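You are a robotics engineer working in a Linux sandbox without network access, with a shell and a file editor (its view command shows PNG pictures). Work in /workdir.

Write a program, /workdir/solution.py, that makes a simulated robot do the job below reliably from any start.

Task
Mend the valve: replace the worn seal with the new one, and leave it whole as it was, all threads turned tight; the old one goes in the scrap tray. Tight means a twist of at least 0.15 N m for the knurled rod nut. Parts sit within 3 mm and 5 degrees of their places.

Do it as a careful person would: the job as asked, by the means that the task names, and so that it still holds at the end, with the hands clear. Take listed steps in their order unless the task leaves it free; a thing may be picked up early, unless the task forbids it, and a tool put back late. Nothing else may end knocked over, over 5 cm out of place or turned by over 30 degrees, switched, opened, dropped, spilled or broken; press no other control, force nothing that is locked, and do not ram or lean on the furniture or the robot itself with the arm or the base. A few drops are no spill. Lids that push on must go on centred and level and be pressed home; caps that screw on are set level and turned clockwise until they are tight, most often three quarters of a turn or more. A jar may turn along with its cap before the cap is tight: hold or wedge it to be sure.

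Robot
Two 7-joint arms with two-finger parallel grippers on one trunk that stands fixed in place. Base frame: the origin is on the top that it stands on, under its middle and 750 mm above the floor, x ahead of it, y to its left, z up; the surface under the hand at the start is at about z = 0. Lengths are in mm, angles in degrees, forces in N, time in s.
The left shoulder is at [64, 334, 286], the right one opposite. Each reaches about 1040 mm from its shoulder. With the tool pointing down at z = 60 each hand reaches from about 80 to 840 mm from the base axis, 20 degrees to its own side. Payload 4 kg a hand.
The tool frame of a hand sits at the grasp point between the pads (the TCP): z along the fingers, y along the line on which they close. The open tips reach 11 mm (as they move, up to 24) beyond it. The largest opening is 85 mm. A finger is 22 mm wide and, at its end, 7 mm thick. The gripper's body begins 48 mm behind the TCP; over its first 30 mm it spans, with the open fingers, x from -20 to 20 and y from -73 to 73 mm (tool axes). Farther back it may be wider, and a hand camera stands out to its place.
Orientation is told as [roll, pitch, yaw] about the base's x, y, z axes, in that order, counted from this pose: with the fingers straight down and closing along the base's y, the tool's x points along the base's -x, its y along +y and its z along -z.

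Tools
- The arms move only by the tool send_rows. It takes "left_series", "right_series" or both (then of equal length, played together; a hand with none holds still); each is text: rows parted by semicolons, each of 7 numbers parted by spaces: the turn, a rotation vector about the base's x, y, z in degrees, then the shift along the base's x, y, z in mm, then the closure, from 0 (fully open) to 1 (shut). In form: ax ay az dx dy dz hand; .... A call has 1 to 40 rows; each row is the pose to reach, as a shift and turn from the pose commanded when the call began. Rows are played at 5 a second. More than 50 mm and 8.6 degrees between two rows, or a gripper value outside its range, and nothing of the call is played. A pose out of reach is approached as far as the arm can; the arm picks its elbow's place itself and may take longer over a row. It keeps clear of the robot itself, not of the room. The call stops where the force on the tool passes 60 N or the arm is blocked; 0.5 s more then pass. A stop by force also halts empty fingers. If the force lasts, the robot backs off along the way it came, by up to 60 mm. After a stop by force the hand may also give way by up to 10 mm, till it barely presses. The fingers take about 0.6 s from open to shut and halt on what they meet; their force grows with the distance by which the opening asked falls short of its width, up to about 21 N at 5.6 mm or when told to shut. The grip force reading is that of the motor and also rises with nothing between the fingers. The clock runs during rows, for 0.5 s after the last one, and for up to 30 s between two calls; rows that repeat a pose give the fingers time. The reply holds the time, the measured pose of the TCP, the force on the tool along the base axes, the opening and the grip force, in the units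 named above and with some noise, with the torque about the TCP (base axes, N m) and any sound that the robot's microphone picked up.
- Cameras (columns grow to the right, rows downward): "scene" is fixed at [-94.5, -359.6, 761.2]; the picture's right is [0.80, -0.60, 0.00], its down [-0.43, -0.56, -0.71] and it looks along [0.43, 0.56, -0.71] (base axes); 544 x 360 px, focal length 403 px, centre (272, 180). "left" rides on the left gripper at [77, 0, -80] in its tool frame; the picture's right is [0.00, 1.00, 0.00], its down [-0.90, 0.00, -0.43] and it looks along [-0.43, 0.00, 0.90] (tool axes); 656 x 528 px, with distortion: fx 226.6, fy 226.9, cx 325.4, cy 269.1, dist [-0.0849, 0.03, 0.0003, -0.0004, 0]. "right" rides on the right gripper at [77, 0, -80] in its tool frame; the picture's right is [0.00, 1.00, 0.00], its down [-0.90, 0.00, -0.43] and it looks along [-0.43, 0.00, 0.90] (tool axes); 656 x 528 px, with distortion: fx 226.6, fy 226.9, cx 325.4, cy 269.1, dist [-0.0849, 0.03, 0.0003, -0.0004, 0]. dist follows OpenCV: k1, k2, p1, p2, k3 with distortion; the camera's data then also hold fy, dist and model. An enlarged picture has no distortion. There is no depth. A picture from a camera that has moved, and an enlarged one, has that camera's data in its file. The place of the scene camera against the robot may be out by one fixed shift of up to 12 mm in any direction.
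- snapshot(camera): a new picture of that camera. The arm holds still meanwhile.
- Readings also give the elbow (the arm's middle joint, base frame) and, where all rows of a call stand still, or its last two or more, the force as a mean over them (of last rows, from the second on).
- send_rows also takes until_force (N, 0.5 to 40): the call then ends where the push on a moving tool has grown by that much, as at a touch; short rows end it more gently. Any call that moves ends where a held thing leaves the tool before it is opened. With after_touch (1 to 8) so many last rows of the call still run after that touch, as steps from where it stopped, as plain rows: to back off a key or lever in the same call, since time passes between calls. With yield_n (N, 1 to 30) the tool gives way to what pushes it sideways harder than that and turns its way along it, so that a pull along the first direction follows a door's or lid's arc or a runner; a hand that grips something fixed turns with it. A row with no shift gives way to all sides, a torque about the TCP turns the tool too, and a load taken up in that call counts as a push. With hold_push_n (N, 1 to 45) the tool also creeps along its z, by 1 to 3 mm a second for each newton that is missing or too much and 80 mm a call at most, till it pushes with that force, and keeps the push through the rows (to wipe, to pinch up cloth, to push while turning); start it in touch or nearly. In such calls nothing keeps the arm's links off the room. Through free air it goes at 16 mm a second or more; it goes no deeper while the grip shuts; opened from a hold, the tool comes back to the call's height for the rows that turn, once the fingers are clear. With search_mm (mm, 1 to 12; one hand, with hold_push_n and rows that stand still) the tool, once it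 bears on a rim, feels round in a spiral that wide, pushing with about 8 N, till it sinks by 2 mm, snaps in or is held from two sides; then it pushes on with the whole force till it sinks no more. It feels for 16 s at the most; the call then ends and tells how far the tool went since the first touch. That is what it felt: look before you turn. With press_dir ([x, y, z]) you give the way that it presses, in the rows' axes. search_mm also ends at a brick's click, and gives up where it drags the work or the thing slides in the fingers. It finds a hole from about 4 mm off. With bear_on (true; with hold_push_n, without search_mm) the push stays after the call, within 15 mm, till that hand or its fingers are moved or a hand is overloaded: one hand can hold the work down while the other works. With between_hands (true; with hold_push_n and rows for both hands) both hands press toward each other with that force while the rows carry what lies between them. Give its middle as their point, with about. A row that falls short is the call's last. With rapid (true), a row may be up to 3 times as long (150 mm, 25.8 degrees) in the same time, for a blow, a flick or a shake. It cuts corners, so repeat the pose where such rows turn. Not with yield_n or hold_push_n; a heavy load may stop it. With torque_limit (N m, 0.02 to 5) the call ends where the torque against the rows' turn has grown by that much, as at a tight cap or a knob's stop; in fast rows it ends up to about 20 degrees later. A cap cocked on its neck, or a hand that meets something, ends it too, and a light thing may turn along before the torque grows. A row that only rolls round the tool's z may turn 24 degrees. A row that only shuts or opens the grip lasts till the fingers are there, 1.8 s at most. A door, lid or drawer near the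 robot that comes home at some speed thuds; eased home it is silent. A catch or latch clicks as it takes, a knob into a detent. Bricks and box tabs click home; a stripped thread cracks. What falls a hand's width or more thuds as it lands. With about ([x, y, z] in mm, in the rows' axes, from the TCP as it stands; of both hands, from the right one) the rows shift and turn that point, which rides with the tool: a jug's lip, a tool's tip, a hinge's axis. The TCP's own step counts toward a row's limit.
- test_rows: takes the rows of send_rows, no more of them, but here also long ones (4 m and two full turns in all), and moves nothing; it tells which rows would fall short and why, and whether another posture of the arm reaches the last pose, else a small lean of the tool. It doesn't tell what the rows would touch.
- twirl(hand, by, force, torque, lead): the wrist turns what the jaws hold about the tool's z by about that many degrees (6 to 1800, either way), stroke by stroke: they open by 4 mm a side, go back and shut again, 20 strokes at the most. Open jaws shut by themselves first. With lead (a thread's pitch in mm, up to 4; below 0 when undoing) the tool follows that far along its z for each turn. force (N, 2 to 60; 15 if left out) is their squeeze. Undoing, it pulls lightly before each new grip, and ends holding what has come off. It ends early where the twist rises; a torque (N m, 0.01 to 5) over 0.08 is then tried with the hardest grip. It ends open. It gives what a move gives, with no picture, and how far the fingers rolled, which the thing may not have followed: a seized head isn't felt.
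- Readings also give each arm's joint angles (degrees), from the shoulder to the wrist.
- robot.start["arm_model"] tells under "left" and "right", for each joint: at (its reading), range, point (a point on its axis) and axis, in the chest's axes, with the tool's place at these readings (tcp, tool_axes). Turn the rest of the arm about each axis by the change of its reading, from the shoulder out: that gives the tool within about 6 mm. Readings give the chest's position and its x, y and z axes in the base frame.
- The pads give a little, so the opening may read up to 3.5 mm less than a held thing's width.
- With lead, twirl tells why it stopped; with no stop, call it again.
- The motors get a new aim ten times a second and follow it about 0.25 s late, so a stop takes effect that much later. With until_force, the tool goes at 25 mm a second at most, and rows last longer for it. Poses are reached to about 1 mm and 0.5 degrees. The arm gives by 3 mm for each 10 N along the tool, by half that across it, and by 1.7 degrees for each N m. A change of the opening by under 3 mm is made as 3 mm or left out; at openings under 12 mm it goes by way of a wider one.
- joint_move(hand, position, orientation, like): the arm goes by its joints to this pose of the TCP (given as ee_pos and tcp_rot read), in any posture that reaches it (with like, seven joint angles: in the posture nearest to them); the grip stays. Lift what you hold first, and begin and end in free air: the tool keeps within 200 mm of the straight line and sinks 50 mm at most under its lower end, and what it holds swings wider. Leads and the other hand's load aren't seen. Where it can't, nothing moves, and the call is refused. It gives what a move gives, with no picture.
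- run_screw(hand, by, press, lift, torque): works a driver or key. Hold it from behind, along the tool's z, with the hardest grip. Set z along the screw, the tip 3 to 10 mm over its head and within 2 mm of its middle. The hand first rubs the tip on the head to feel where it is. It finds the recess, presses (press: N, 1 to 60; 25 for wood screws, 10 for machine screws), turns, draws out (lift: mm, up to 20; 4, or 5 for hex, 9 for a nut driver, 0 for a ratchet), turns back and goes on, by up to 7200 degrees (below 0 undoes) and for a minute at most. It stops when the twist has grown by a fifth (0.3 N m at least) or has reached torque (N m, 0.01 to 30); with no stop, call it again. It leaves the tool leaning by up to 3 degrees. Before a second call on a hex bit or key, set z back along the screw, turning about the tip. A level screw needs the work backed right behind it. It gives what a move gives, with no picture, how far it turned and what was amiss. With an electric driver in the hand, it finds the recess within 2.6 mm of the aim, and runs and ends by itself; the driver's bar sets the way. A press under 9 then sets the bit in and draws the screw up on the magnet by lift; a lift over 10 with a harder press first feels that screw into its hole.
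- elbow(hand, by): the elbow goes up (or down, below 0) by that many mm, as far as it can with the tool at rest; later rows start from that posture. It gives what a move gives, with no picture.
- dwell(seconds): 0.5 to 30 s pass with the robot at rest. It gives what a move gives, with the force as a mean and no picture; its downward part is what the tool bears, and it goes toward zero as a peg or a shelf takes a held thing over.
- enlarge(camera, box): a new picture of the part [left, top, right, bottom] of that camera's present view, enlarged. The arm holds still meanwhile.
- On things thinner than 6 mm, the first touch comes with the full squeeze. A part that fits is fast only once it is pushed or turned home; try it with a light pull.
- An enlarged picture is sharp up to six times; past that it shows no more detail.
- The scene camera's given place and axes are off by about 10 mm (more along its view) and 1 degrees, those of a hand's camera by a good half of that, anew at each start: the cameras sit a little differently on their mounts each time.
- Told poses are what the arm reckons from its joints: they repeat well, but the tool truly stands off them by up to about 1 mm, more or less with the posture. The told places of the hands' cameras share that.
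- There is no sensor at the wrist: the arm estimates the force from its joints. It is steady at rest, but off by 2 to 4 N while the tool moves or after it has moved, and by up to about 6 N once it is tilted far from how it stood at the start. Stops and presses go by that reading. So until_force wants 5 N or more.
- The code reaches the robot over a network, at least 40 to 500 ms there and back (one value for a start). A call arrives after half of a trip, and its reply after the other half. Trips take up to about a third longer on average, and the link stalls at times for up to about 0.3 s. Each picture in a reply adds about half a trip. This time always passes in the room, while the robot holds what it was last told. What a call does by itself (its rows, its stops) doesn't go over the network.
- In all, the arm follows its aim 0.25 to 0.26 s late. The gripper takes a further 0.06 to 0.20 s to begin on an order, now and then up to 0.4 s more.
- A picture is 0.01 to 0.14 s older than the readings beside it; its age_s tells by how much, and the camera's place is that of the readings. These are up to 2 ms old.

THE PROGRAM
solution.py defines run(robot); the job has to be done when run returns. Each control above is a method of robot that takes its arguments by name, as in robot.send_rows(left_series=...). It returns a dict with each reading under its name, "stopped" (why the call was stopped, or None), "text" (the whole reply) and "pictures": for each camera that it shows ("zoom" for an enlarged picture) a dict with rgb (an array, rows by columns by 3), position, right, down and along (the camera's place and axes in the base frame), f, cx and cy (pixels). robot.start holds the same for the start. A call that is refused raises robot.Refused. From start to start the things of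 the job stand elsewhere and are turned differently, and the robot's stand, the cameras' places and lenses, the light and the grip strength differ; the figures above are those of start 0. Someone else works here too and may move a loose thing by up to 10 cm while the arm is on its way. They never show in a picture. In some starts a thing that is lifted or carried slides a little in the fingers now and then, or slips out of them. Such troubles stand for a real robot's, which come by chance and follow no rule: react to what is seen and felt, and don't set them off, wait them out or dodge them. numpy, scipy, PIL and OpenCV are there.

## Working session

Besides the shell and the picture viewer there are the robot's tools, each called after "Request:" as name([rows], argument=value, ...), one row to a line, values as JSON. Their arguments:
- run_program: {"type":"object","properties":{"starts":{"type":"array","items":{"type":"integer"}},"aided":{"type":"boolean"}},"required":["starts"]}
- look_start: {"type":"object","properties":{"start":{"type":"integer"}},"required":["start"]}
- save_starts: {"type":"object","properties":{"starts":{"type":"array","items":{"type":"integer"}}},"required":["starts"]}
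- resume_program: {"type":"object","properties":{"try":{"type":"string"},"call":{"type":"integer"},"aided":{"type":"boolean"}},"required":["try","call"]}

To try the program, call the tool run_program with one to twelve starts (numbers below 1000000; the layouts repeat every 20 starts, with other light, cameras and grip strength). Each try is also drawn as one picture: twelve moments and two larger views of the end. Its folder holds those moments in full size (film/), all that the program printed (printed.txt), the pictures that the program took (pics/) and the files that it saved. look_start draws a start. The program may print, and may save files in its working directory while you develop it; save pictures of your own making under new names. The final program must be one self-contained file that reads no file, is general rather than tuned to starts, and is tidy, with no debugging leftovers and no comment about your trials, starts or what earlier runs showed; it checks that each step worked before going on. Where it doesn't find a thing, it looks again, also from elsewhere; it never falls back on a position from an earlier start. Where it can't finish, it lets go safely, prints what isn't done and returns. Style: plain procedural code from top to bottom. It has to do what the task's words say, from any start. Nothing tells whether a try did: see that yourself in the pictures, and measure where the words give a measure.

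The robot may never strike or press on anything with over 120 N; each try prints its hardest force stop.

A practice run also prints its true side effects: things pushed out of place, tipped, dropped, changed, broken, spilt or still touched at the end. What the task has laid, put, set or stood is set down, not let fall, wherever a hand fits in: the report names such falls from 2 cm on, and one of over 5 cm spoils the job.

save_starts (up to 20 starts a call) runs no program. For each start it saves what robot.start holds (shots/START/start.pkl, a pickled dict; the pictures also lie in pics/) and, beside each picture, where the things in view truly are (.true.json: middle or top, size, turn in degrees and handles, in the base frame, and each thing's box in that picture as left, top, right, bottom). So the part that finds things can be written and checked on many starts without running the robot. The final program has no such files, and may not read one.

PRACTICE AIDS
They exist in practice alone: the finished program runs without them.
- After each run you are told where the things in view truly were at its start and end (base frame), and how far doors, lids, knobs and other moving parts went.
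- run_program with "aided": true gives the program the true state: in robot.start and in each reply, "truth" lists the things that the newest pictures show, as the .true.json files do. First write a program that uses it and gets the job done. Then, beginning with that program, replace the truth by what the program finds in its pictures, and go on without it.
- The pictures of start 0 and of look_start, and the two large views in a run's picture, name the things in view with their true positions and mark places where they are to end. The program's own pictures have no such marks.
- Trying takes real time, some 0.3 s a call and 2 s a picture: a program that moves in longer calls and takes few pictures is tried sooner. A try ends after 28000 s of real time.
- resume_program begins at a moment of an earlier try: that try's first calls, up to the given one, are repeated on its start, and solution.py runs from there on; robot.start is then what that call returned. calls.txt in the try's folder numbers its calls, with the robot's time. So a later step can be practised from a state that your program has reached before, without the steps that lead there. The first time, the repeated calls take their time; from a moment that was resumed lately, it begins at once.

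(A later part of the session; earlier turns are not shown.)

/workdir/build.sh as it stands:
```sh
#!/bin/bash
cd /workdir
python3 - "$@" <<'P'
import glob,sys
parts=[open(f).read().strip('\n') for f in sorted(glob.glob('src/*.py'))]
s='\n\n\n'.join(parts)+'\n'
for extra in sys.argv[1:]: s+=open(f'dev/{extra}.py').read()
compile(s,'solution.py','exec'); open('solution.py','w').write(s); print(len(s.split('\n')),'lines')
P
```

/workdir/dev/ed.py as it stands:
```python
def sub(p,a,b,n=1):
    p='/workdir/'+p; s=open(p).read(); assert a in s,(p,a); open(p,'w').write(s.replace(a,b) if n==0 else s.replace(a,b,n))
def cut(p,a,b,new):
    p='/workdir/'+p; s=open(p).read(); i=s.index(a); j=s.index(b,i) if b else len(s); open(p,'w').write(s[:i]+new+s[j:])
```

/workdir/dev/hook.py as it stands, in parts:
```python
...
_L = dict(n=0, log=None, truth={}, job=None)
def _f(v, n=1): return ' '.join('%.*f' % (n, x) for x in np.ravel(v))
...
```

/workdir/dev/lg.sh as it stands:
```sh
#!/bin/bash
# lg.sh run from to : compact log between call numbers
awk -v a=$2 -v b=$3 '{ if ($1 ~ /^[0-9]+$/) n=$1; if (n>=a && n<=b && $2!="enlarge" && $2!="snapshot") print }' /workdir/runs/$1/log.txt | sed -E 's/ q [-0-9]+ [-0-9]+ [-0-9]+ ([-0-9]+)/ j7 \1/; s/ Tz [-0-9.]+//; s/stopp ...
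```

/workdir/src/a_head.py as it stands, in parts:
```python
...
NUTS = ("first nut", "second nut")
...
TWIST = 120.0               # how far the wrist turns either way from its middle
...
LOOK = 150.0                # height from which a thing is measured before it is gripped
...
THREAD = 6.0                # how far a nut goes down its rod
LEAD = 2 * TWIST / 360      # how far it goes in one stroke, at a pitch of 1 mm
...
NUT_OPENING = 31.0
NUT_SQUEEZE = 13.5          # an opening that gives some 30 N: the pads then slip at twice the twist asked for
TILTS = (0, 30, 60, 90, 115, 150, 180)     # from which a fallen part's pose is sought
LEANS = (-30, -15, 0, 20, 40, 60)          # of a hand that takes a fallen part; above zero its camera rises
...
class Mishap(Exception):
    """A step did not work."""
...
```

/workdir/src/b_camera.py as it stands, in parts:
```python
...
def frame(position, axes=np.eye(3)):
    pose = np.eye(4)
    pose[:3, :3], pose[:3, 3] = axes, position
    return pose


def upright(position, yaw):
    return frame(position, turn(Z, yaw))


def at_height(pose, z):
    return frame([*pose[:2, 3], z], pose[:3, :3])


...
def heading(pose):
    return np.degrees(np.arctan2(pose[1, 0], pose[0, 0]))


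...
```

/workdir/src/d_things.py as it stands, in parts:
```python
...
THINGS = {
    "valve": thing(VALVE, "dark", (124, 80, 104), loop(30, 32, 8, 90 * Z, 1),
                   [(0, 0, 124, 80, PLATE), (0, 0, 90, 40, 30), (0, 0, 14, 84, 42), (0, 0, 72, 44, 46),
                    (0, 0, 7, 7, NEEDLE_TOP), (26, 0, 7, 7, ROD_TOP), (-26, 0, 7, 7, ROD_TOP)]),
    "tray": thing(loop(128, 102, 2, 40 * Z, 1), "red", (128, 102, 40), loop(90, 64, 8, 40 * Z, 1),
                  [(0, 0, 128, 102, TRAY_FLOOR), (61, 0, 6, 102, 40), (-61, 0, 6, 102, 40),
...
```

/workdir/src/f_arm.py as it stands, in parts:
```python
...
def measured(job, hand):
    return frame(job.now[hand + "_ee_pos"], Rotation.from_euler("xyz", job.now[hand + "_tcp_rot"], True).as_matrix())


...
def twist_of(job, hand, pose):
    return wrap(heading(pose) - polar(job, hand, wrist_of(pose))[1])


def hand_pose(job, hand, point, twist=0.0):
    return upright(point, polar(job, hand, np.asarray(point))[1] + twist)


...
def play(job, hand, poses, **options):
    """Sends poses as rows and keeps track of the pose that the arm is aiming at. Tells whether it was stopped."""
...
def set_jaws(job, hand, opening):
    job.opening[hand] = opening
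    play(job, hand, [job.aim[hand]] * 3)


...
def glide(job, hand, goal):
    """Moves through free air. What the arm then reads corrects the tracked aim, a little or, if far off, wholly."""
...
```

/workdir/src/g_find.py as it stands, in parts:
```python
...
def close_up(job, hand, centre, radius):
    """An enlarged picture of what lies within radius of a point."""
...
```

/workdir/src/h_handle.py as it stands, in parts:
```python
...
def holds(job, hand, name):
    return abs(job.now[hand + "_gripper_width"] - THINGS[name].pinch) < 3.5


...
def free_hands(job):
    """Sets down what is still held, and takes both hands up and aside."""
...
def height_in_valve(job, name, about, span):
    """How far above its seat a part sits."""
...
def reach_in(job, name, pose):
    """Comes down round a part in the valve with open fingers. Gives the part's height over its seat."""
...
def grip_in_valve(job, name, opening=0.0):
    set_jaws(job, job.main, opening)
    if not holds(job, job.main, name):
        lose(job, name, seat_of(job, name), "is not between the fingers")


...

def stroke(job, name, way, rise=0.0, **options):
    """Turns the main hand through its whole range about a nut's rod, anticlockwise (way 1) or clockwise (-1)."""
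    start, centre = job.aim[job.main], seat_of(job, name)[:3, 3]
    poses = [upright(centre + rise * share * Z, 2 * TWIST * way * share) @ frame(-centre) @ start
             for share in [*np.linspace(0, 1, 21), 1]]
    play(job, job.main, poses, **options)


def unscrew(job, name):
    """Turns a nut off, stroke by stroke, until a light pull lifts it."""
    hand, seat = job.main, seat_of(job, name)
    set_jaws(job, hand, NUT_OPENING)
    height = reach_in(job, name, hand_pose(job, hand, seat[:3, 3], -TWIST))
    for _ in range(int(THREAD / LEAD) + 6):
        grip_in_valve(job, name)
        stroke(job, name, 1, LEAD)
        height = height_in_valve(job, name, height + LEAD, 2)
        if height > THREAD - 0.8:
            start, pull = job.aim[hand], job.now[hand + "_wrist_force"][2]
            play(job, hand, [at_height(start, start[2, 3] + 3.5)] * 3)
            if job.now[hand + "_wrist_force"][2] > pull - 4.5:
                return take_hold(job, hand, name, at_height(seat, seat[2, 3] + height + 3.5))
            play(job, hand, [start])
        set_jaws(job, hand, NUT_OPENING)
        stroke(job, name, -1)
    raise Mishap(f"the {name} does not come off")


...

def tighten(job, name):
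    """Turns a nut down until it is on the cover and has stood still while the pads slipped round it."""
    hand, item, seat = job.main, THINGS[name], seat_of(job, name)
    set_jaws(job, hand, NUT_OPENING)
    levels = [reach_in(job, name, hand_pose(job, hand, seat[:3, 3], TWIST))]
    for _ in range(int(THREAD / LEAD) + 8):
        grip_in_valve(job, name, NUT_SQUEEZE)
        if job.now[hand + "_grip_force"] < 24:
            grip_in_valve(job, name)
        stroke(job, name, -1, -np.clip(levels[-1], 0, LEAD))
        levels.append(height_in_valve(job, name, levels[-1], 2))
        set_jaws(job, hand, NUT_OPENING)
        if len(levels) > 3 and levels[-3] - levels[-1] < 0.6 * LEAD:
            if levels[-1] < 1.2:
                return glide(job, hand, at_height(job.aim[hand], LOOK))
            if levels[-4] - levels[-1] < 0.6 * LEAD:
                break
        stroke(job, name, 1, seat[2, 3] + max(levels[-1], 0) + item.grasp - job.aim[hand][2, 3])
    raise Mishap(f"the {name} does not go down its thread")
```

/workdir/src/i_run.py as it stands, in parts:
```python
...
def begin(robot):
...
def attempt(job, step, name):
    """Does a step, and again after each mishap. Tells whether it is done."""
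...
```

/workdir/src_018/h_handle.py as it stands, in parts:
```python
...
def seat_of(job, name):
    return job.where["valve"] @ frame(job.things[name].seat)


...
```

Request:
run_program(starts=[16,109], aided=true)

```text
start 16: the program ran to its end; ended at 674 s after 281 calls; force stops 0; side effects: none; picture: runs/023_start16/film.png
truly, at the start (base frame, mm): new seal middle [172.0, 222.0, 7.0], turned -122.0 degrees; air barrel middle [190.0, -28.0, 60.0], turned -90.0 degrees; brass piston middle [190.0, -28.0, 76.0], turned -90.0 degrees; end cover middle [190.0, -28.0, 82.0], turned -90.0 degrees; knurled rod nut middle [190.0, -2.0, 97.0], turned -90.0 degrees; knurled rod nut middle [190.0, -54.0, 97.0], turned -90.0 degrees; scrap tray top [182.0, -188.0, 4.0], turned -70.0 degrees; valve leaflet middle [446.0, -68.0, 133.0], turned -101.0 degrees; parts box middle [640.0, 442.0, 23.0], turned -97.0 degrees; scrap tray middle [182.0, -188.0, 20.0], turned -70.0 degrees
truly, at the end (base frame, mm): new seal middle [172.0, 222.0, 7.0], turned -122.0 degrees; air barrel middle [190.0, -28.0, 60.0], turned -90.0 degrees; brass piston middle [190.0, -28.0, 76.0], turned -90.0 degrees; end cover middle [190.0, -28.0, 82.0], turned -90.0 degrees; knurled rod nut middle [190.0, -2.0, 97.0], turned -90.0 degrees; knurled rod nut middle [190.0, -54.0, 97.0], turned -100.0 degrees; scrap tray top [182.0, -188.0, 4.0], turned -70.0 degrees; scrap tray middle [182.0, -188.0, 20.0], turned -70.0 degrees; valve leaflet middle [446.0, -68.0, 133.0], turned -101.0 degrees; supply carton middle [615.0, -508.0, 55.0], turned -87.0 degrees
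grip 21.5
[call 100] the left hand stopped: stopped in row 2 (left hand): the held thing left the tool; the commanded pose is now the measured one
pull 0.1/6.3 0.1/12.7 1.7/15.2 3.8/14.5 5.8/14.7
grip 20.5
[call 109] the left hand stopped: stopped in row 2 (left hand): the held thing left the tool; the commanded pose is now the measured one
pull 0.1/6.4 0.2/12.9 1.9/14.2 3.8/14.7 6.0/14.2
stopped in row 8 (left hand): the torque grew by the amount asked; the commanded pose is now the measured one
gripped 0.10:XXX 0.15:X.X 0.20:XX. 0.25:X.. 0.30:... 0.40:... 0.50:... 0.60:... yaw -100.0
stopped in row 2 (left hand): the torque grew by the amount asked; the commanded pose is now the measured one
free 0.10:XX. 0.15:... 0.20:... 0.25:... 0.30:... 0.40:... 0.50:... 0.60:... yaw -100.0

start 109: the program ran to its end; ended at 549 s after 283 calls; force stops 0; side effects: none; picture: runs/023_start109/film.png
truly, at the start (base frame, mm): new seal middle [127.0, 179.0, 7.0], turned 139.0 degrees; air barrel middle [190.0, 72.0, 60.0], turned -90.0 degrees; brass piston middle [190.0, 72.0, 76.0], turned -90.0 degrees; end cover middle [190.0, 72.0, 82.0], turned -90.0 degrees; knurled rod nut middle [190.0, 98.0, 97.0], turned -90.0 degrees; knurled rod nut middle [190.0, 46.0, 97.0], turned -90.0 degrees; scrap tray top [261.0, -170.0, 4.0], turned -72.0 degrees; valve leaflet middle [505.0, -33.0, 133.0], turned -98.0 degrees; parts box middle [640.0, 542.0, 23.0], turned -97.0 degrees; scrap tray middle [261.0, -170.0, 20.0], turned -72.0 degrees
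truly, at the end (base frame, mm): new seal middle [127.0, 179.0, 7.0], turned 139.0 degrees; air barrel middle [190.0, 72.0, 60.0], turned -90.0 degrees; brass piston middle [190.0, 72.0, 76.0], turned -90.0 degrees; end cover middle [190.0, 72.0, 82.0], turned -90.0 degrees; knurled rod nut middle [190.0, 98.0, 97.0], turned -111.0 degrees; knurled rod nut middle [190.0, 46.0, 97.0], turned -90.0 degrees; scrap tray top [261.0, -170.0, 4.0], turned -72.0 degrees; scrap tray middle [261.0, -170.0, 20.0], turned -72.0 degrees; valve leaflet middle [505.0, -33.0, 133.0], turned -98.0 degrees; supply carton middle [615.0, -408.0, 55.0], turned -87.0 degrees
grip 42.7
pull 0.2/9.0 0.2/16.0 0.3/21.8 1.4/23.0 3.6/24.0 5.8/24.2 7.3/24.0
grip 42.8
[call 111] the left hand stopped: stopped in row 2 (left hand): the held thing left the tool; the commanded pose is now the measured one
pull 0.0/7.1 0.1/13.1 0.1/19.3 2.0/21.2 3.8/24.3 5.9/24.4
stopped in row 4 (left hand): the torque grew by the amount asked; the commanded pose is now the measured one
gripped 0.10:XXX 0.15:XXX 0.20:.XX 0.25:XXX 0.30:X.. 0.40:XXX 0.50:... 0.60:... yaw -111.0
free 0.10:... 0.15:..X 0.20:... 0.25:X.. 0.30:... 0.40:... 0.50:... 0.60:... yaw -111.0
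```

```bash
cd /workdir && sed -n 88,100p runs/023_start16/calls.txt | cut -c1-120; dev/lg.sh 023_start16 90 96; cat > dev/x_twist.py <<'E'


def run(robot):
    hand = 'left'
    job = SimpleNamespace(robot=robot, now=dict(robot.start), aim={}, opening={hand: 31}, mount={hand: np.eye(4)}, where={}, held=None, grip=None,
                          shoulder={'left': np.array([64, 334.])}, main=hand)
    job.aim[hand] = start = measured(job, hand)
    centre = start[:3, 3].copy()
    def yaw():
        r = robot.snapshot(camera=hand)
        return [t['yaw'] for t in r['truth'] if 'nut' in t['name']]
    def state():
        F = job.aim[hand][:3, :3].T @ job.now[hand + '_wrist_force']; d = job.aim[hand][:3, :3].T @ (measured(job, hand)[:3, 3] - centre)
        return 'd(%s) F(%s) w%.1f g%.0f' % (_f(d), _f(F, 0), job.now[hand + '_gripper_width'], job.now[hand + '_grip_force'])
    set_jaws(job, hand, 0)
    play(job, hand, [upright(centre, heading(start) - 6 * k) for k in range(1, 9)]); print('plain', yaw())
    for push in (2, 4, 6):
        set_jaws(job, hand, 31); play(job, hand, [upright(centre, heading(start) - 6 * k) for k in range(7, -1, -1)]); set_jaws(job, hand, 0)
        play(job, hand, [start @ frame([0, push, 0])] * 3); s = state()
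        play(job, hand, [upright(centre, heading(start) - 6 * k) @ frame([0, push, 0]) for k in range(1, 9)]); print('push', push, s, '->', state(), yaw())
        play(job, hand, [upright(centre, heading(start) - 48)] * 2)
    set_jaws(job, hand, 31); glide(job, hand, at_height(job.aim[hand], 150)); set_jaws(job, hand, 85)
    base = upright([*centre[:2], 104.5], 90 if abs(twist_of(job, hand, upright(centre, 90))) < 90 else 270)
    for push in (3, 5, 7):
        glide(job, hand, at_height(base @ frame([-7, -28, 0]), 150)); glide(job, hand, base @ frame([-7, -28, 0])); print('free', state())
        play(job, hand, [base @ frame([-7, -31.5 - push, 0])] * 3); print('press', push, state())
        for x in (-3, 1, 5, 9):
            play(job, hand, [base @ frame([x, -31.5 - push, 0])] * 2); print('  ', x, state())
        play(job, hand, [measured(job, hand) @ frame([0, 4, 0])] * 2); print('  yaw', yaw())
E
./build.sh hook x_twist
```

```text
88 235.8 s send_rows
89 240.7 s joint_move
90 246.1 s send_rows
91 248.9 s send_rows
92 249.3 s enlarge
93 252.2 s send_rows
94 254.2 s send_rows
95 255.5 s send_rows
96 256.9 s send_rows
97 258.2 s send_rows
98 259.6 s send_rows
99 261.0 s send_rows
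100 262.4 s send_rows
90 l t246 | 189.8 -54.7 399.8 | 0.1 -0.1 108.6 F 0.3 0.7 -0.4 w 30.8 0.0 j7 -11
91 l t249 | 189.5 -54.2 150.1 | -0.1 0.0 108.7 F 0.2 -0.2 0.8 w 30.8 0.1 j7 -22
  fit 189.79 -54.43 93.00 y-89.8 -> 189.79 -54.43 90.85 y-89.8 q0.84
  look first nut OK [([190.0, -2.0, 97.0], -90.0, 0), ([190.0, -54.0, 97.0], -90.0, 0)]
93 l until_=8 t252 | 190.0 -54.3 117.6 | 0.0 0.0 108.7 F -0.3 0.4 0.6 w 30.8 0.1 j7 -24
94 l t254 | 190.0 -54.6 118.0 | 0.0 0.0 108.7 F -1.1 0.0 1.1 w 22.1 21.5 j7 -24
95 l t256 | 190.0 -54.6 118.0 | 0.0 0.0 108.7 F -0.3 -1.0 -5.2 w 22.1 21.0 j7 -24
96 l t257 | 190.0 -54.6 118.0 | 0.0 0.0 108.7 F 0.2 -1.3 -11.6 w 22.1 20.8 j7 -24
1472 lines
```

Request:
resume_program(try="023_start16", call=93, aided=true)

```text
start 16: the program ran to its end; ended at 339 s after 54 calls; force stops 0; side effects: none; picture: runs/024_start16/film.png
truly, at the start (base frame, mm): new seal middle [172.0, 222.0, 7.0], turned -122.0 degrees; air barrel middle [190.0, -28.0, 60.0], turned -90.0 degrees; brass piston middle [190.0, -28.0, 76.0], turned -90.0 degrees; end cover middle [190.0, -28.0, 82.0], turned -90.0 degrees; knurled rod nut middle [190.0, -2.0, 97.0], turned -90.0 degrees; knurled rod nut middle [190.0, -54.0, 97.0], turned -90.0 degrees; scrap tray top [182.0, -188.0, 4.0], turned -70.0 degrees; valve leaflet middle [446.0, -68.0, 133.0], turned -101.0 degrees; parts box middle [640.0, 442.0, 23.0], turned -97.0 degrees; scrap tray middle [182.0, -188.0, 20.0], turned -70.0 degrees
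truly, at the end (base frame, mm): new seal middle [172.0, 222.0, 7.0], turned -122.0 degrees; air barrel middle [190.0, -28.0, 60.0], turned -90.0 degrees; brass piston middle [190.0, -28.0, 76.0], turned -90.0 degrees; end cover middle [190.0, -28.0, 82.0], turned -90.0 degrees; knurled rod nut middle [190.0, -2.0, 97.0], turned -90.0 degrees; knurled rod nut middle [190.0, -54.0, 97.0], turned -98.0 degrees; scrap tray top [182.0, -188.0, 4.0], turned -70.0 degrees; scrap tray middle [182.0, -188.0, 20.0], turned -70.0 degrees; valve leaflet middle [446.0, -68.0, 133.0], turned -101.0 degrees; supply carton middle [615.0, -508.0, 55.0], turned -87.0 degrees
plain [-90.0, -97.0]
push 2 d(0.2 -0.1 0.8) F(-1 -4 -1) w22.1 g20 -> d(0.6 0.1 1.0) F(3 -3 -0) w22.1 g21 [-90.0, -98.0]
push 4 d(0.0 0.4 0.9) F(1 -8 0) w22.1 g21 -> d(1.0 0.2 0.9) F(2 -6 1) w22.1 g21 [-90.0, -98.0]
push 6 d(-0.7 0.2 0.6) F(-1 -11 -0) w22.1 g21 -> d(2.5 0.4 0.9) F(3 -9 -1) w22.1 g20 [-90.0, -98.0]
free d(-7.3 -28.0 -12.8) F(-1 -1 1) w84.9 g0
press 3 d(-6.8 -31.8 -13.0) F(0 5 0) w85.1 g1
   -3 d(-4.5 -32.0 -13.0) F(-3 4 0) w85.1 g1
   1 d(-0.8 -32.0 -13.2) F(-3 5 -0) w85.1 g1
   5 d(4.2 -32.0 -13.2) F(-2 3 -0) w85.1 g1
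   9 d(8.1 -31.8 -13.1) F(-3 4 -1) w85.1 g0
  yaw [-90.0, -98.0]
free d(-6.7 -27.6 -13.2) F(-1 0 1) w84.9 g0
press 5 d(-7.3 -32.0 -12.9) F(-0 7 -0) w85.1 g1
   -3 d(-5.8 -31.9 -13.1) F(-5 7 -0) w85.1 g0
   1 d(-1.7 -32.0 -12.9) F(-5 8 -1) w85.1 g1
   5 d(2.0 -32.0 -13.0) F(-6 8 -1) w85.1 g1
   9 d(6.1 -32.0 -13.2) F(-5 7 -0) w85.1 g1
  yaw [-90.0, -98.0]
free d(-7.1 -28.2 -12.6) F(-0 0 0) w84.9 g0
press 7 d(-7.1 -32.1 -13.0) F(-1 12 0) w85.1 g1
   -3 d(-6.5 -32.1 -12.8) F(-7 12 -0) w85.1 g1
   1 d(-3.1 -32.1 -12.7) F(-8 11 0) w85.1 g0
   5 d(0.8 -32.0 -12.9) F(-9 10 0) w85.1 g1
   9 d(5.2 -32.0 -12.8) F(-8 10 -0) w85.1 g1
  yaw [-90.0, -98.0]
```

```bash
cd /workdir && python3 - <<'E'
exec(open('dev/ed.py').read())
sub('dev/x_twist.py','for push in (2, 4, 6):','for push in (10, 15, 20):')
sub('dev/x_twist.py','''        play(job, hand, [start @ frame([0, push, 0])] * 3); s = state()''','''        play(job, hand, [start @ frame([0, push * k, 0]) for k in (0.3, 0.6, 1, 1)]); s = state()''')
sub('dev/x_twist.py','for push in (3, 5, 7):','for push in (12, 16, 20):')
sub('dev/x_twist.py','for x in (-3, 1, 5, 9):','for x in (0, 6, 12, 18):')
sub('dev/x_twist.py','''[base @ frame([-7, -31.5 - push, 0])] * 3)''','''[base @ frame([-7, -31.5 - push * k, 0]) for k in (0.3, 0.6, 1, 1)])''')
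E
./build.sh hook x_twist
```

```text
1472 lines
```

Request:
resume_program(try="023_start16", call=93, aided=true)

```text
start 16: the program ran to its end; ended at 340 s after 54 calls; force stops 0; side effects: none; picture: runs/025_start16/film.png
truly, at the start (base frame, mm): new seal middle [172.0, 222.0, 7.0], turned -122.0 degrees; air barrel middle [190.0, -28.0, 60.0], turned -90.0 degrees; brass piston middle [190.0, -28.0, 76.0], turned -90.0 degrees; end cover middle [190.0, -28.0, 82.0], turned -90.0 degrees; knurled rod nut middle [190.0, -2.0, 97.0], turned -90.0 degrees; knurled rod nut middle [190.0, -54.0, 97.0], turned -90.0 degrees; scrap tray top [182.0, -188.0, 4.0], turned -70.0 degrees; valve leaflet middle [446.0, -68.0, 133.0], turned -101.0 degrees; parts box middle [640.0, 442.0, 23.0], turned -97.0 degrees; scrap tray middle [182.0, -188.0, 20.0], turned -70.0 degrees
truly, at the end (base frame, mm): new seal middle [172.0, 222.0, 7.0], turned -122.0 degrees; air barrel middle [190.0, -28.0, 60.0], turned -90.0 degrees; brass piston middle [190.0, -28.0, 76.0], turned -90.0 degrees; end cover middle [190.0, -28.0, 82.0], turned -90.0 degrees; knurled rod nut middle [190.0, -2.0, 97.0], turned -90.0 degrees; knurled rod nut middle [190.0, -54.0, 97.0], turned -100.0 degrees; scrap tray top [182.0, -188.0, 4.0], turned -70.0 degrees; scrap tray middle [182.0, -188.0, 20.0], turned -70.0 degrees; valve leaflet middle [446.0, -68.0, 133.0], turned -101.0 degrees; supply carton middle [615.0, -508.0, 55.0], turned -87.0 degrees
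plain [-90.0, -97.0]
push 10 d(-0.4 0.3 0.5) F(-1 -16 -0) w22.1 g21 -> d(3.9 0.7 1.0) F(6 -16 -1) w22.1 g21 [-90.0, -97.0]
push 15 d(-0.3 0.7 0.3) F(-1 -21 0) w22.1 g21 -> d(6.4 0.9 0.4) F(9 -25 0) w22.1 g21 [-90.0, -98.0]
push 20 d(0.1 0.9 0.0) F(1 -32 -1) w22.1 g22 -> d(7.8 1.4 0.3) F(10 -34 -1) w21.6 g21 [-90.0, -98.0]
free d(-7.0 -27.6 -12.8) F(-1 -0 -1) w84.9 g0
press 12 d(-7.4 -32.2 -13.0) F(-2 19 -2) w85.6 g0
   0 d(-6.1 -32.4 -12.5) F(-10 18 -2) w85.6 g1
   6 d(-0.7 -32.4 -12.6) F(-12 19 -2) w85.6 g1
   12 d(5.4 -32.2 -12.2) F(-11 19 -2) w85.6 g1
   18 d(10.6 -32.2 -11.9) F(-12 19 -2) w85.6 g1
  yaw [-90.0, -98.0]
free d(-6.9 -27.5 -13.0) F(0 1 0) w84.9 g0
press 16 d(-7.5 -32.5 -13.6) F(1 24 2) w85.6 g0
   0 d(-6.8 -32.3 -13.2) F(-9 24 -2) w85.6 g1
   6 d(-2.8 -32.3 -12.6) F(-14 24 -1) w85.6 g0
   12 d(2.7 -32.4 -12.3) F(-14 23 -1) w85.6 g1
   18 d(9.3 -32.3 -12.2) F(-14 25 0) w85.6 g1
  yaw [-90.0, -100.0]
free d(-7.0 -28.5 -12.9) F(-0 -0 1) w84.9 g0
press 20 d(-7.9 -32.5 -13.8) F(1 31 2) w85.6 g1
   0 d(-7.3 -32.7 -13.5) F(-10 30 -1) w85.6 g1
   6 d(-4.7 -32.4 -12.9) F(-17 31 -2) w85.6 g1
   12 d(0.3 -32.5 -12.5) F(-18 31 -2) w85.6 g1
   18 d(7.1 -32.5 -12.1) F(-18 31 -1) w85.6 g1
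  yaw [-90.0, -100.0]
```

```bash
cd /workdir && cat > dev/x_twist.py <<'E'


def run(robot):
    hand = 'left'
    job = SimpleNamespace(robot=robot, now=dict(robot.start), aim={}, opening={hand: 31}, mount={hand: np.eye(4)}, where={}, held=None, grip=None,
                          shoulder={'left': np.array([64, 334.])}, main=hand)
    job.aim[hand] = start = measured(job, hand)
    centre = start[:3, 3].copy()
    def yaw():
        r = robot.snapshot(camera=hand)
        return [t['yaw'] for t in r['truth'] if 'nut' in t['name']]
    def state():
        F = job.aim[hand][:3, :3].T @ job.now[hand + '_wrist_force']; d = job.aim[hand][:3, :3].T @ (measured(job, hand)[:3, 3] - centre)
        return 'd(%s) F(%s) T%.2f w%.1f' % (_f(d), _f(F, 0), job.now[hand + '_torque'][2], job.now[hand + '_gripper_width'])
    def P(a, push, lead): return upright(centre, heading(start) + a) @ frame([-lead * push, push, 0])
    play(job, hand, [P(a, 0, 0) for a in range(0, 121, 12)])
    for push, lead in ((0, 0), (0, 0), (10, 0.6), (14, 0.6), (18, 0.6), (18, 0.6), (22, 0.6)):
        set_jaws(job, hand, 0); out = []
        for ks in (range(1, 7), range(7, 12), range(12, 17), range(17, 22)):
            play(job, hand, [P(120 - 12 * min(k, 20), push * max(0, min(1, k / 4, (20 - k) / 4)), lead) for k in ks]); out.append(state())
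        print('push', push, lead, yaw(), *out, sep=' | ')
        set_jaws(job, hand, 31); play(job, hand, [P(a, 0, 0) for a in range(-120, 121, 12)])
E
./build.sh hook x_twist
```

```text
1465 lines
```

Request:
resume_program(try="023_start16", call=93, aided=true)

```text
start 16: the program crashed; ended at 293 s after 19 calls; force stops 0; side effects: gv nut2 is still touched; picture: runs/026_start16/film.png
truly, at the start (base frame, mm): new seal middle [172.0, 222.0, 7.0], turned -122.0 degrees; air barrel middle [190.0, -28.0, 60.0], turned -90.0 degrees; brass piston middle [190.0, -28.0, 76.0], turned -90.0 degrees; end cover middle [190.0, -28.0, 82.0], turned -90.0 degrees; knurled rod nut middle [190.0, -2.0, 97.0], turned -90.0 degrees; knurled rod nut middle [190.0, -54.0, 97.0], turned -90.0 degrees; scrap tray top [182.0, -188.0, 4.0], turned -70.0 degrees; valve leaflet middle [446.0, -68.0, 133.0], turned -101.0 degrees; parts box middle [640.0, 442.0, 23.0], turned -97.0 degrees; scrap tray middle [182.0, -188.0, 20.0], turned -70.0 degrees
truly, at the end (base frame, mm): new seal middle [172.0, 222.0, 7.0], turned -122.0 degrees; air barrel middle [190.0, -28.0, 60.0], turned -90.0 degrees; brass piston middle [190.0, -28.0, 76.0], turned -90.0 degrees; end cover middle [190.0, -28.0, 82.0], turned -90.0 degrees; knurled rod nut middle [190.0, -2.0, 97.0], turned -90.0 degrees; knurled rod nut middle [190.0, -54.0, 97.0], turned -99.0 degrees; scrap tray top [182.0, -188.0, 4.0], turned -70.0 degrees; scrap tray middle [182.0, -188.0, 20.0], turned -70.0 degrees; valve leaflet middle [446.0, -68.0, 133.0], turned -101.0 degrees; supply carton middle [615.0, -508.0, 55.0], turned -87.0 degrees
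push | 0 | 0 | [-90.0, -98.0] | d(0.2 0.2 0.7) F(-0 -0 -1) T0.14 w21.6 | d(-0.3 0.2 0.9) F(-1 1 -0) T0.10 w21.6 | d(0.2 0.1 0.9) F(1 1 -1) T0.05 w22.1 | d(0.0 0.0 1.0) F(3 1 0) T-0.01 w22.1
push | 0 | 0 | [-90.0, -99.0] | d(-0.3 0.2 0.5) F(-1 -2 0) T0.04 w21.6 | d(-0.6 -0.0 0.6) F(-1 -2 1) T-0.08 w21.6 | d(0.1 0.2 1.1) F(3 -0 1) T-0.01 w22.1 | d(0.3 0.1 1.1) F(0 -0 -0) T-0.09 w22.1
[call 16] Traceback (most recent call last):
  File "solution.py", line 476, in ask
    reply = getattr(job.robot, control)(**arguments)
           ~~~~~~~~~~~~^^
Refused: row 1 steps farther than a row can; nothing moved

During handling of the above exception, another exception occurred:

Traceback (most recent call last):
  File "solution.py", line 1462, in run
    play(job, hand, [P(120 - 12 * min(k, 20), push * max(0, min(1, k / 4, (20 - k) / 4)), lead) for k in ks]); out.append(state())
    ~~~~^^^^^^^^^^^^^^^^^^^^^^^^^^^^^^^^^^^^^^^^^^^^^^^^^^^^^^^^^^^^^^^^^^^^^^^^^^^^^^^^^^^^^^^^^^^^^^^^^^^^^
  File "solution.py", line 534, in play
    reply = ask(job, "send_rows", **series(job, hand, poses), **options)
  File "solution.py", line 1393, in ask
    r = _ask(job, control, **kw); _L['n'] += 1; N = job.now
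  File "solution.py", line 478, in ask
    raise Mishap(f"{control} was refused: {refusal}")
<run_path>.Mishap: send_rows was refused: row 1 steps farther than a row can; nothing moved
```

```bash
cd /workdir && python3 - <<'E'
exec(open('dev/ed.py').read())
sub('dev/x_twist.py','((0, 0), (0, 0), (10, 0.6)','((0, 0), (10, 0.6)')
sub('dev/x_twist.py','(range(1, 7), range(7, 12), range(12, 17), range(17, 22))','(range(1, 9), range(9, 17), range(17, 25), range(25, 32))')
sub('dev/x_twist.py','P(120 - 12 * min(k, 20), push * max(0, min(1, k / 4, (20 - k) / 4)), lead)','P(120 - 8 * min(k, 30), push * max(0, min(1, k / 5, (30 - k) / 5)), lead)')
E
./build.sh hook x_twist
```

```text
1465 lines
```

Request:
resume_program(try="023_start16", call=93, aided=true)

```text
start 16: the program ran to its end; ended at 376 s after 49 calls; force stops 0; side effects: none; picture: runs/027_start16/film.png
truly, at the start (base frame, mm): new seal middle [172.0, 222.0, 7.0], turned -122.0 degrees; air barrel middle [190.0, -28.0, 60.0], turned -90.0 degrees; brass piston middle [190.0, -28.0, 76.0], turned -90.0 degrees; end cover middle [190.0, -28.0, 82.0], turned -90.0 degrees; knurled rod nut middle [190.0, -2.0, 97.0], turned -90.0 degrees; knurled rod nut middle [190.0, -54.0, 97.0], turned -90.0 degrees; scrap tray top [182.0, -188.0, 4.0], turned -70.0 degrees; valve leaflet middle [446.0, -68.0, 133.0], turned -101.0 degrees; parts box middle [640.0, 442.0, 23.0], turned -97.0 degrees; scrap tray middle [182.0, -188.0, 20.0], turned -70.0 degrees
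truly, at the end (base frame, mm): new seal middle [172.0, 222.0, 7.0], turned -122.0 degrees; air barrel middle [190.0, -28.0, 60.0], turned -90.0 degrees; brass piston middle [190.0, -28.0, 76.0], turned -90.0 degrees; end cover middle [190.0, -28.0, 82.0], turned -90.0 degrees; knurled rod nut middle [190.0, -2.0, 97.0], turned -90.0 degrees; knurled rod nut middle [190.0, -54.0, 97.0], turned -109.0 degrees; scrap tray top [182.0, -188.0, 4.0], turned -70.0 degrees; scrap tray middle [182.0, -188.0, 20.0], turned -70.0 degrees; valve leaflet middle [446.0, -68.0, 133.0], turned -101.0 degrees; supply carton middle [615.0, -508.0, 55.0], turned -87.0 degrees
push | 0 | 0 | [-90.0, -99.0] | d(0.5 0.2 0.6) F(1 1 -1) T0.05 w21.6 | d(-0.4 0.2 0.8) F(-0 -1 -1) T0.09 w22.1 | d(0.2 0.2 0.9) F(3 0 1) T0.09 w22.1 | d(0.2 0.1 1.0) F(1 -0 0) T-0.08 w22.1
push | 10 | 0.6 | [-90.0, -99.0] | d(-3.4 0.8 -1.3) F(5 -15 2) T-0.03 w22.1 | d(-2.8 0.6 -1.0) F(4 -14 -1) T-0.04 w22.1 | d(-1.7 0.7 1.1) F(7 -15 -0) T-0.06 w22.1 | d(0.5 0.1 1.7) F(0 0 2) T0.14 w22.1
push | 14 | 0.6 | [-90.0, -99.0] | d(-4.5 0.9 -2.1) F(6 -23 3) T-0.04 w22.1 | d(-2.7 0.9 -2.1) F(7 -22 -0) T0.11 w22.1 | d(-2.6 1.0 1.9) F(10 -24 -1) T-0.04 w22.1 | d(-0.7 0.2 2.7) F(-3 1 4) T0.08 w22.1
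push | 18 | 0.6 | [-90.0, -104.0] | d(-5.3 1.0 -3.3) F(9 -28 3) T-0.10 w22.1 | d(-3.1 1.0 -2.4) F(10 -28 -0) T0.03 w22.1 | d(-3.4 1.1 2.5) F(12 -32 -5) T0.02 w21.6 | d(-1.2 0.1 3.2) F(-1 1 6) T-0.05 w22.1
push | 18 | 0.6 | [-90.0, -107.0] | d(-5.0 1.1 -3.4) F(8 -27 5) T-0.13 w22.1 | d(-3.1 1.0 -2.5) F(9 -29 -1) T0.05 w21.6 | d(-3.7 1.0 2.6) F(11 -34 -1) T-0.04 w21.6 | d(-1.4 0.1 3.3) F(-2 2 5) T0.13 w22.1
push | 22 | 0.6 | [-90.0, -109.0] | d(-6.5 1.2 -3.8) F(9 -28 2) T-0.03 w22.3 | d(-4.7 0.8 -2.4) F(14 -36 -1) T-0.07 w21.6 | d(-6.0 1.3 3.2) F(11 -34 -7) T-0.16 w21.2 | d(-2.1 0.1 3.6) F(-5 3 7) T0.03 w21.6
```

```bash
cd /workdir && python3 - <<'E'
exec(open('dev/ed.py').read())
sub('src/a_head.py','''NUT_SQUEEZE = 13.5          # an opening that gives some 30 N: the pads then slip at twice the twist asked for
''','''TIGHT = 0.15                # the twist asked for, in N m
PAD_TWIST = 0.006           # the twist at which the pads slip round a nut, for each newton that presses them on it
BEARING = (-9.0, 20.0, 0.0)     # an aim this far beside a gripped nut presses one pad on it with some 35 N
''')
cut('src/h_handle.py','def stroke(','def unscrew','''def arc(job, name, way, rise=0.0, count=20):
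    """Poses that turn the main hand through its whole range about a nut's rod, anticlockwise (way 1) or clockwise."""
    start, centre = job.aim[job.main], seat_of(job, name)[:3, 3]
    return [upright(centre + rise * share * Z, 2 * TWIST * way * share) @ frame(-centre) @ start
            for share in [*np.linspace(0, 1, count + 1), 1]]


def stroke(job, name, way, rise=0.0, **options):
    play(job, job.main, arc(job, name, way, rise), **options)


''')
cut('src/h_handle.py','def tighten(',None,'''def run_down(job, name):
    """Turns a nut down until it is on the cover and has stood still while the pads slipped round it."""
    hand, item, seat = job.main, THINGS[name], seat_of(job, name)
    set_jaws(job, hand, NUT_OPENING)
    levels = [reach_in(job, name, hand_pose(job, hand, seat[:3, 3], TWIST))]
    for _ in range(int(THREAD / LEAD) + 8):
        grip_in_valve(job, name)
        stroke(job, name, -1, -np.clip(levels[-1], 0, LEAD))
        levels.append(height_in_valve(job, name, levels[-1], 2))
        set_jaws(job, hand, NUT_OPENING)
        if len(levels) > 3 and levels[-3] - levels[-1] < 0.6 * LEAD:
            if levels[-1] < 1.2:
                return
            if levels[-4] - levels[-1] < 0.6 * LEAD:
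                break
        stroke(job, name, 1, seat[2, 3] + max(levels[-1], 0) + item.grasp - job.aim[hand][2, 3])
    raise Mishap(f"the {name} does not go down its thread")


def cinch(job, name):
    """Gives a seated nut its last twist. A weak grip alone would slip too soon, so the hand also bears on the nut
    from the side."""
    hand = job.main
    stroke(job, name, 1, seat_of(job, name)[2, 3] + THINGS[name].grasp + 1 - job.aim[hand][2, 3])
    grip_in_valve(job, name)
    poses = [pose @ frame(np.interp(row, (0, 5, 25, 30), (0, 1, 1, 0)) * np.array(BEARING))
             for row, pose in enumerate(arc(job, name, -1, count=30))]
    play(job, hand, poses[:16])
    twist = PAD_TWIST * np.linalg.norm(job.now[hand + "_wrist_force"][:2]) * holds(job, hand, name)
    play(job, hand, poses[16:])
    set_jaws(job, hand, NUT_OPENING)
    if twist < TIGHT:
        raise Mishap(f"the {name} got a twist of only {twist:.2f} N m")


def tighten(job, name):
    run_down(job, name)
    for _ in range(2):
        cinch(job, name)
    glide(job, job.main, at_height(job.aim[job.main], LOOK))
''')
E
cat > dev/x_twist.py <<'E'


_cinch = cinch
def cinch(job, name):
    def yaw():
        seat = seat_of(job, name); close_up(job, job.main, seat[:3, 3], 30)
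        T = [t for t in _L['T'] if 'nut' in t[0] and np.linalg.norm(np.array(t[1][:2]) - seat[:2, 3]) < 8]
        return T[0][2] if T else None
    a = yaw(); _cinch(job, name); print(name, 'cinch', a, '->', yaw())
def run(robot):
    job = begin(robot)
    attempt(job, get_ready, 'things'); hand = job.main
    for name in NUTS:
        seat = seat_of(job, name)
        set_jaws(job, hand, NUT_OPENING); reach_in(job, name, hand_pose(job, hand, seat[:3, 3], -TWIST))
        for k in range(2):
            grip_in_valve(job, name); stroke(job, name, 1, LEAD); g = job.now[hand + '_grip_force']; set_jaws(job, hand, NUT_OPENING); stroke(job, name, -1)
        glide(job, hand, at_height(job.aim[hand], LOOK)); attempt(job, put_on, name)
    print('grip', g, hand); free_hands(job)
E
./build.sh hook x_twist
```

```text
1488 lines
```

Request:
run_program(starts=[16,109,113,4], aided=true)

```text
start 16: the program ran to its end; ended at 1093 s after 399 calls; force stops 0; side effects: none; picture: runs/028_start16/film.png
truly, at the start (base frame, mm): new seal middle [172.0, 222.0, 7.0], turned -122.0 degrees; air barrel middle [190.0, -28.0, 60.0], turned -90.0 degrees; brass piston middle [190.0, -28.0, 76.0], turned -90.0 degrees; end cover middle [190.0, -28.0, 82.0], turned -90.0 degrees; knurled rod nut middle [190.0, -2.0, 97.0], turned -90.0 degrees; knurled rod nut middle [190.0, -54.0, 97.0], turned -90.0 degrees; scrap tray top [182.0, -188.0, 4.0], turned -70.0 degrees; valve leaflet middle [446.0, -68.0, 133.0], turned -101.0 degrees; parts box middle [640.0, 442.0, 23.0], turned -97.0 degrees; scrap tray middle [182.0, -188.0, 20.0], turned -70.0 degrees
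truly, at the end (base frame, mm): new seal middle [172.0, 222.0, 7.0], turned -122.0 degrees; air barrel middle [190.0, -28.0, 60.0], turned -90.0 degrees; brass piston middle [190.0, -28.0, 76.0], turned -90.0 degrees; end cover middle [190.0, -28.0, 82.0], turned -90.0 degrees; knurled rod nut middle [190.0, -2.0, 97.0], turned -110.0 degrees; knurled rod nut middle [190.0, -54.0, 97.0], turned -106.0 degrees; scrap tray top [182.0, -188.0, 4.0], turned -70.0 degrees; supply carton middle [615.0, -508.0, 55.0], turned -87.0 degrees
first nut cinch -96.0 -> -103.0
first nut cinch -103.0 -> -107.0
second nut cinch -97.0 -> -104.0
second nut cinch -104.0 -> -110.0
grip 20.7 left

start 109: the program ran to its end; ended at 468 s after 205 calls; force stops 0; side effects: none; picture: runs/028_start109/film.png
truly, at the start (base frame, mm): new seal middle [127.0, 179.0, 7.0], turned 139.0 degrees; air barrel middle [190.0, 72.0, 60.0], turned -90.0 degrees; brass piston middle [190.0, 72.0, 76.0], turned -90.0 degrees; end cover middle [190.0, 72.0, 82.0], turned -90.0 degrees; knurled rod nut middle [190.0, 98.0, 97.0], turned -90.0 degrees; knurled rod nut middle [190.0, 46.0, 97.0], turned -90.0 degrees; scrap tray top [261.0, -170.0, 4.0], turned -72.0 degrees; valve leaflet middle [505.0, -33.0, 133.0], turned -98.0 degrees; parts box middle [640.0, 542.0, 23.0], turned -97.0 degrees; scrap tray middle [261.0, -170.0, 20.0], turned -72.0 degrees
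truly, at the end (base frame, mm): new seal middle [127.0, 179.0, 7.0], turned 139.0 degrees; air barrel middle [190.0, 72.0, 60.0], turned -90.0 degrees; brass piston middle [190.0, 72.0, 76.0], turned -90.0 degrees; end cover middle [190.0, 72.0, 82.0], turned -90.0 degrees; knurled rod nut middle [190.0, 98.0, 97.0], turned -119.0 degrees; knurled rod nut middle [190.0, 46.0, 97.0], turned -111.0 degrees; scrap tray top [261.0, -170.0, 4.0], turned -72.0 degrees; supply carton middle [615.0, -408.0, 55.0], turned -87.0 degrees
first nut cinch -110.0 -> -110.0
first nut cinch -110.0 -> -111.0
second nut cinch -113.0 -> -119.0
second nut cinch -119.0 -> -119.0
grip 43.1 left

start 113: the program ran to its end; ended at 969 s after 395 calls; force stops 0; side effects: none; picture: runs/028_start113/film.png
truly, at the start (base frame, mm): new seal middle [243.0, 100.0, 7.0], turned 80.0 degrees; air barrel middle [240.0, -28.0, 60.0], turned -90.0 degrees; brass piston middle [240.0, -28.0, 76.0], turned -90.0 degrees; end cover middle [240.0, -28.0, 82.0], turned -90.0 degrees; knurled rod nut middle [240.0, -2.0, 97.0], turned -90.0 degrees; knurled rod nut middle [240.0, -54.0, 97.0], turned -90.0 degrees; scrap tray top [292.0, -220.0, 4.0], turned -64.0 degrees; valve leaflet middle [506.0, 96.0, 133.0], turned -84.0 degrees; scrap tray middle [292.0, -220.0, 20.0], turned -64.0 degrees
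truly, at the end (base frame, mm): new seal middle [243.0, 100.0, 7.0], turned 80.0 degrees; air barrel middle [240.0, -28.0, 60.0], turned -90.0 degrees; brass piston middle [240.0, -28.0, 76.0], turned -90.0 degrees; end cover middle [240.0, -28.0, 82.0], turned -90.0 degrees; knurled rod nut middle [240.0, -2.0, 97.0], turned 112.0 degrees; knurled rod nut middle [240.0, -54.0, 97.0], turned 139.0 degrees; scrap tray top [292.0, -220.0, 4.0], turned -64.0 degrees
first nut cinch 124.0 -> 112.0
first nut cinch 112.0 -> 112.0
second nut cinch 146.0 -> 143.0
second nut cinch 143.0 -> 139.0
grip 21.6 left

start 4: the program ran to its end; ended at 451 s after 195 calls; force stops 0; side effects: none; picture: runs/028_start4/film.png
truly, at the start (base frame, mm): new seal middle [402.0, 235.0, 7.0], turned 11.0 degrees; air barrel middle [240.0, 22.0, 60.0], turned -90.0 degrees; brass piston middle [240.0, 22.0, 76.0], turned -90.0 degrees; end cover middle [240.0, 22.0, 82.0], turned -90.0 degrees; knurled rod nut middle [240.0, 48.0, 97.0], turned -90.0 degrees; knurled rod nut middle [240.0, -4.0, 97.0], turned -90.0 degrees; scrap tray top [144.0, -194.0, 4.0], turned -62.0 degrees; valve leaflet middle [576.0, -1.0, 133.0], turned -82.0 degrees
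truly, at the end (base frame, mm): new seal middle [402.0, 235.0, 7.0], turned 11.0 degrees; air barrel middle [240.0, 22.0, 60.0], turned -90.0 degrees; brass piston middle [240.0, 22.0, 76.0], turned -90.0 degrees; end cover middle [240.0, 22.0, 82.0], turned -90.0 degrees; knurled rod nut middle [240.0, 48.0, 97.0], turned -110.0 degrees; knurled rod nut middle [240.0, -4.0, 97.0], turned -106.0 degrees; scrap tray top [144.0, -194.0, 4.0], turned -62.0 degrees
first nut cinch -98.0 -> -107.0
first nut cinch -107.0 -> -110.0
second nut cinch -100.0 -> -103.0
second nut cinch -103.0 -> -106.0
grip 22.8 left
```

```bash
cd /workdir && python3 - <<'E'
exec(open('dev/ed.py').read())
sub('src/h_handle.py','''    """Turns a nut down until it is on the cover and has stood still while the pads slipped round it."""''','''    """Turns a nut down until it is on the cover and has stood still while the pads slipped round it. Gives the twist
    at which they slipped."""''')
sub('src/h_handle.py','''        levels.append(height_in_valve(job, name, levels[-1], 2))
        set_jaws(job, hand, NUT_OPENING)''','''        twist = PAD_TWIST * job.now[hand + "_grip_force"]
        levels.append(height_in_valve(job, name, levels[-1], 2))
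        set_jaws(job, hand, NUT_OPENING)''')
sub('src/h_handle.py','''            if levels[-1] < 1.2:
                return
''','''            if levels[-1] < 1.2:
                return twist
''')
sub('src/h_handle.py','''    """Gives a seated nut its last twist. A weak grip alone would slip too soon, so the hand also bears on the nut
    from the side."""''','''    """Twists a seated nut harder than a weak grip alone can, by bearing on it from the side as well."""''')
sub('src/h_handle.py','''    run_down(job, name)
    for _ in range(2):
        cinch(job, name)
''','''    if run_down(job, name) < 1.4 * TIGHT:
        for _ in range(2):
            cinch(job, name)
''')
E
./build.sh; awk 'length>120{print FILENAME": "FNR": "length}' src/*.py; python3 dev/lint.py | grep -v "shadow\|unused local\|long" | head
```

```text
1407 lines
src/b_camera.py: 75: 125
src/b_shapes.py: 43: 125
src/c_fit.py: 73: 130
src/c_fit.py: 80: 133
src/e_room.py: 53: 132
src/f_arm.py: 93: 121
src/f_arm.py: 172: 121
src/g_find.py: 43: 139
src/g_find.py: 91: 126
src/g_find.py: 132: 121
src/g_find.py: 188: 121
src/h_handle.py: 18: 126
src/h_handle.py: 129: 129
src/h_handle.py: 143: 121
src/h_handle.py: 158: 123
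src/h_handle.py: 160: 122
unused ['NUT', 'NUT_BELOW', 'SEAL', 'run']
```

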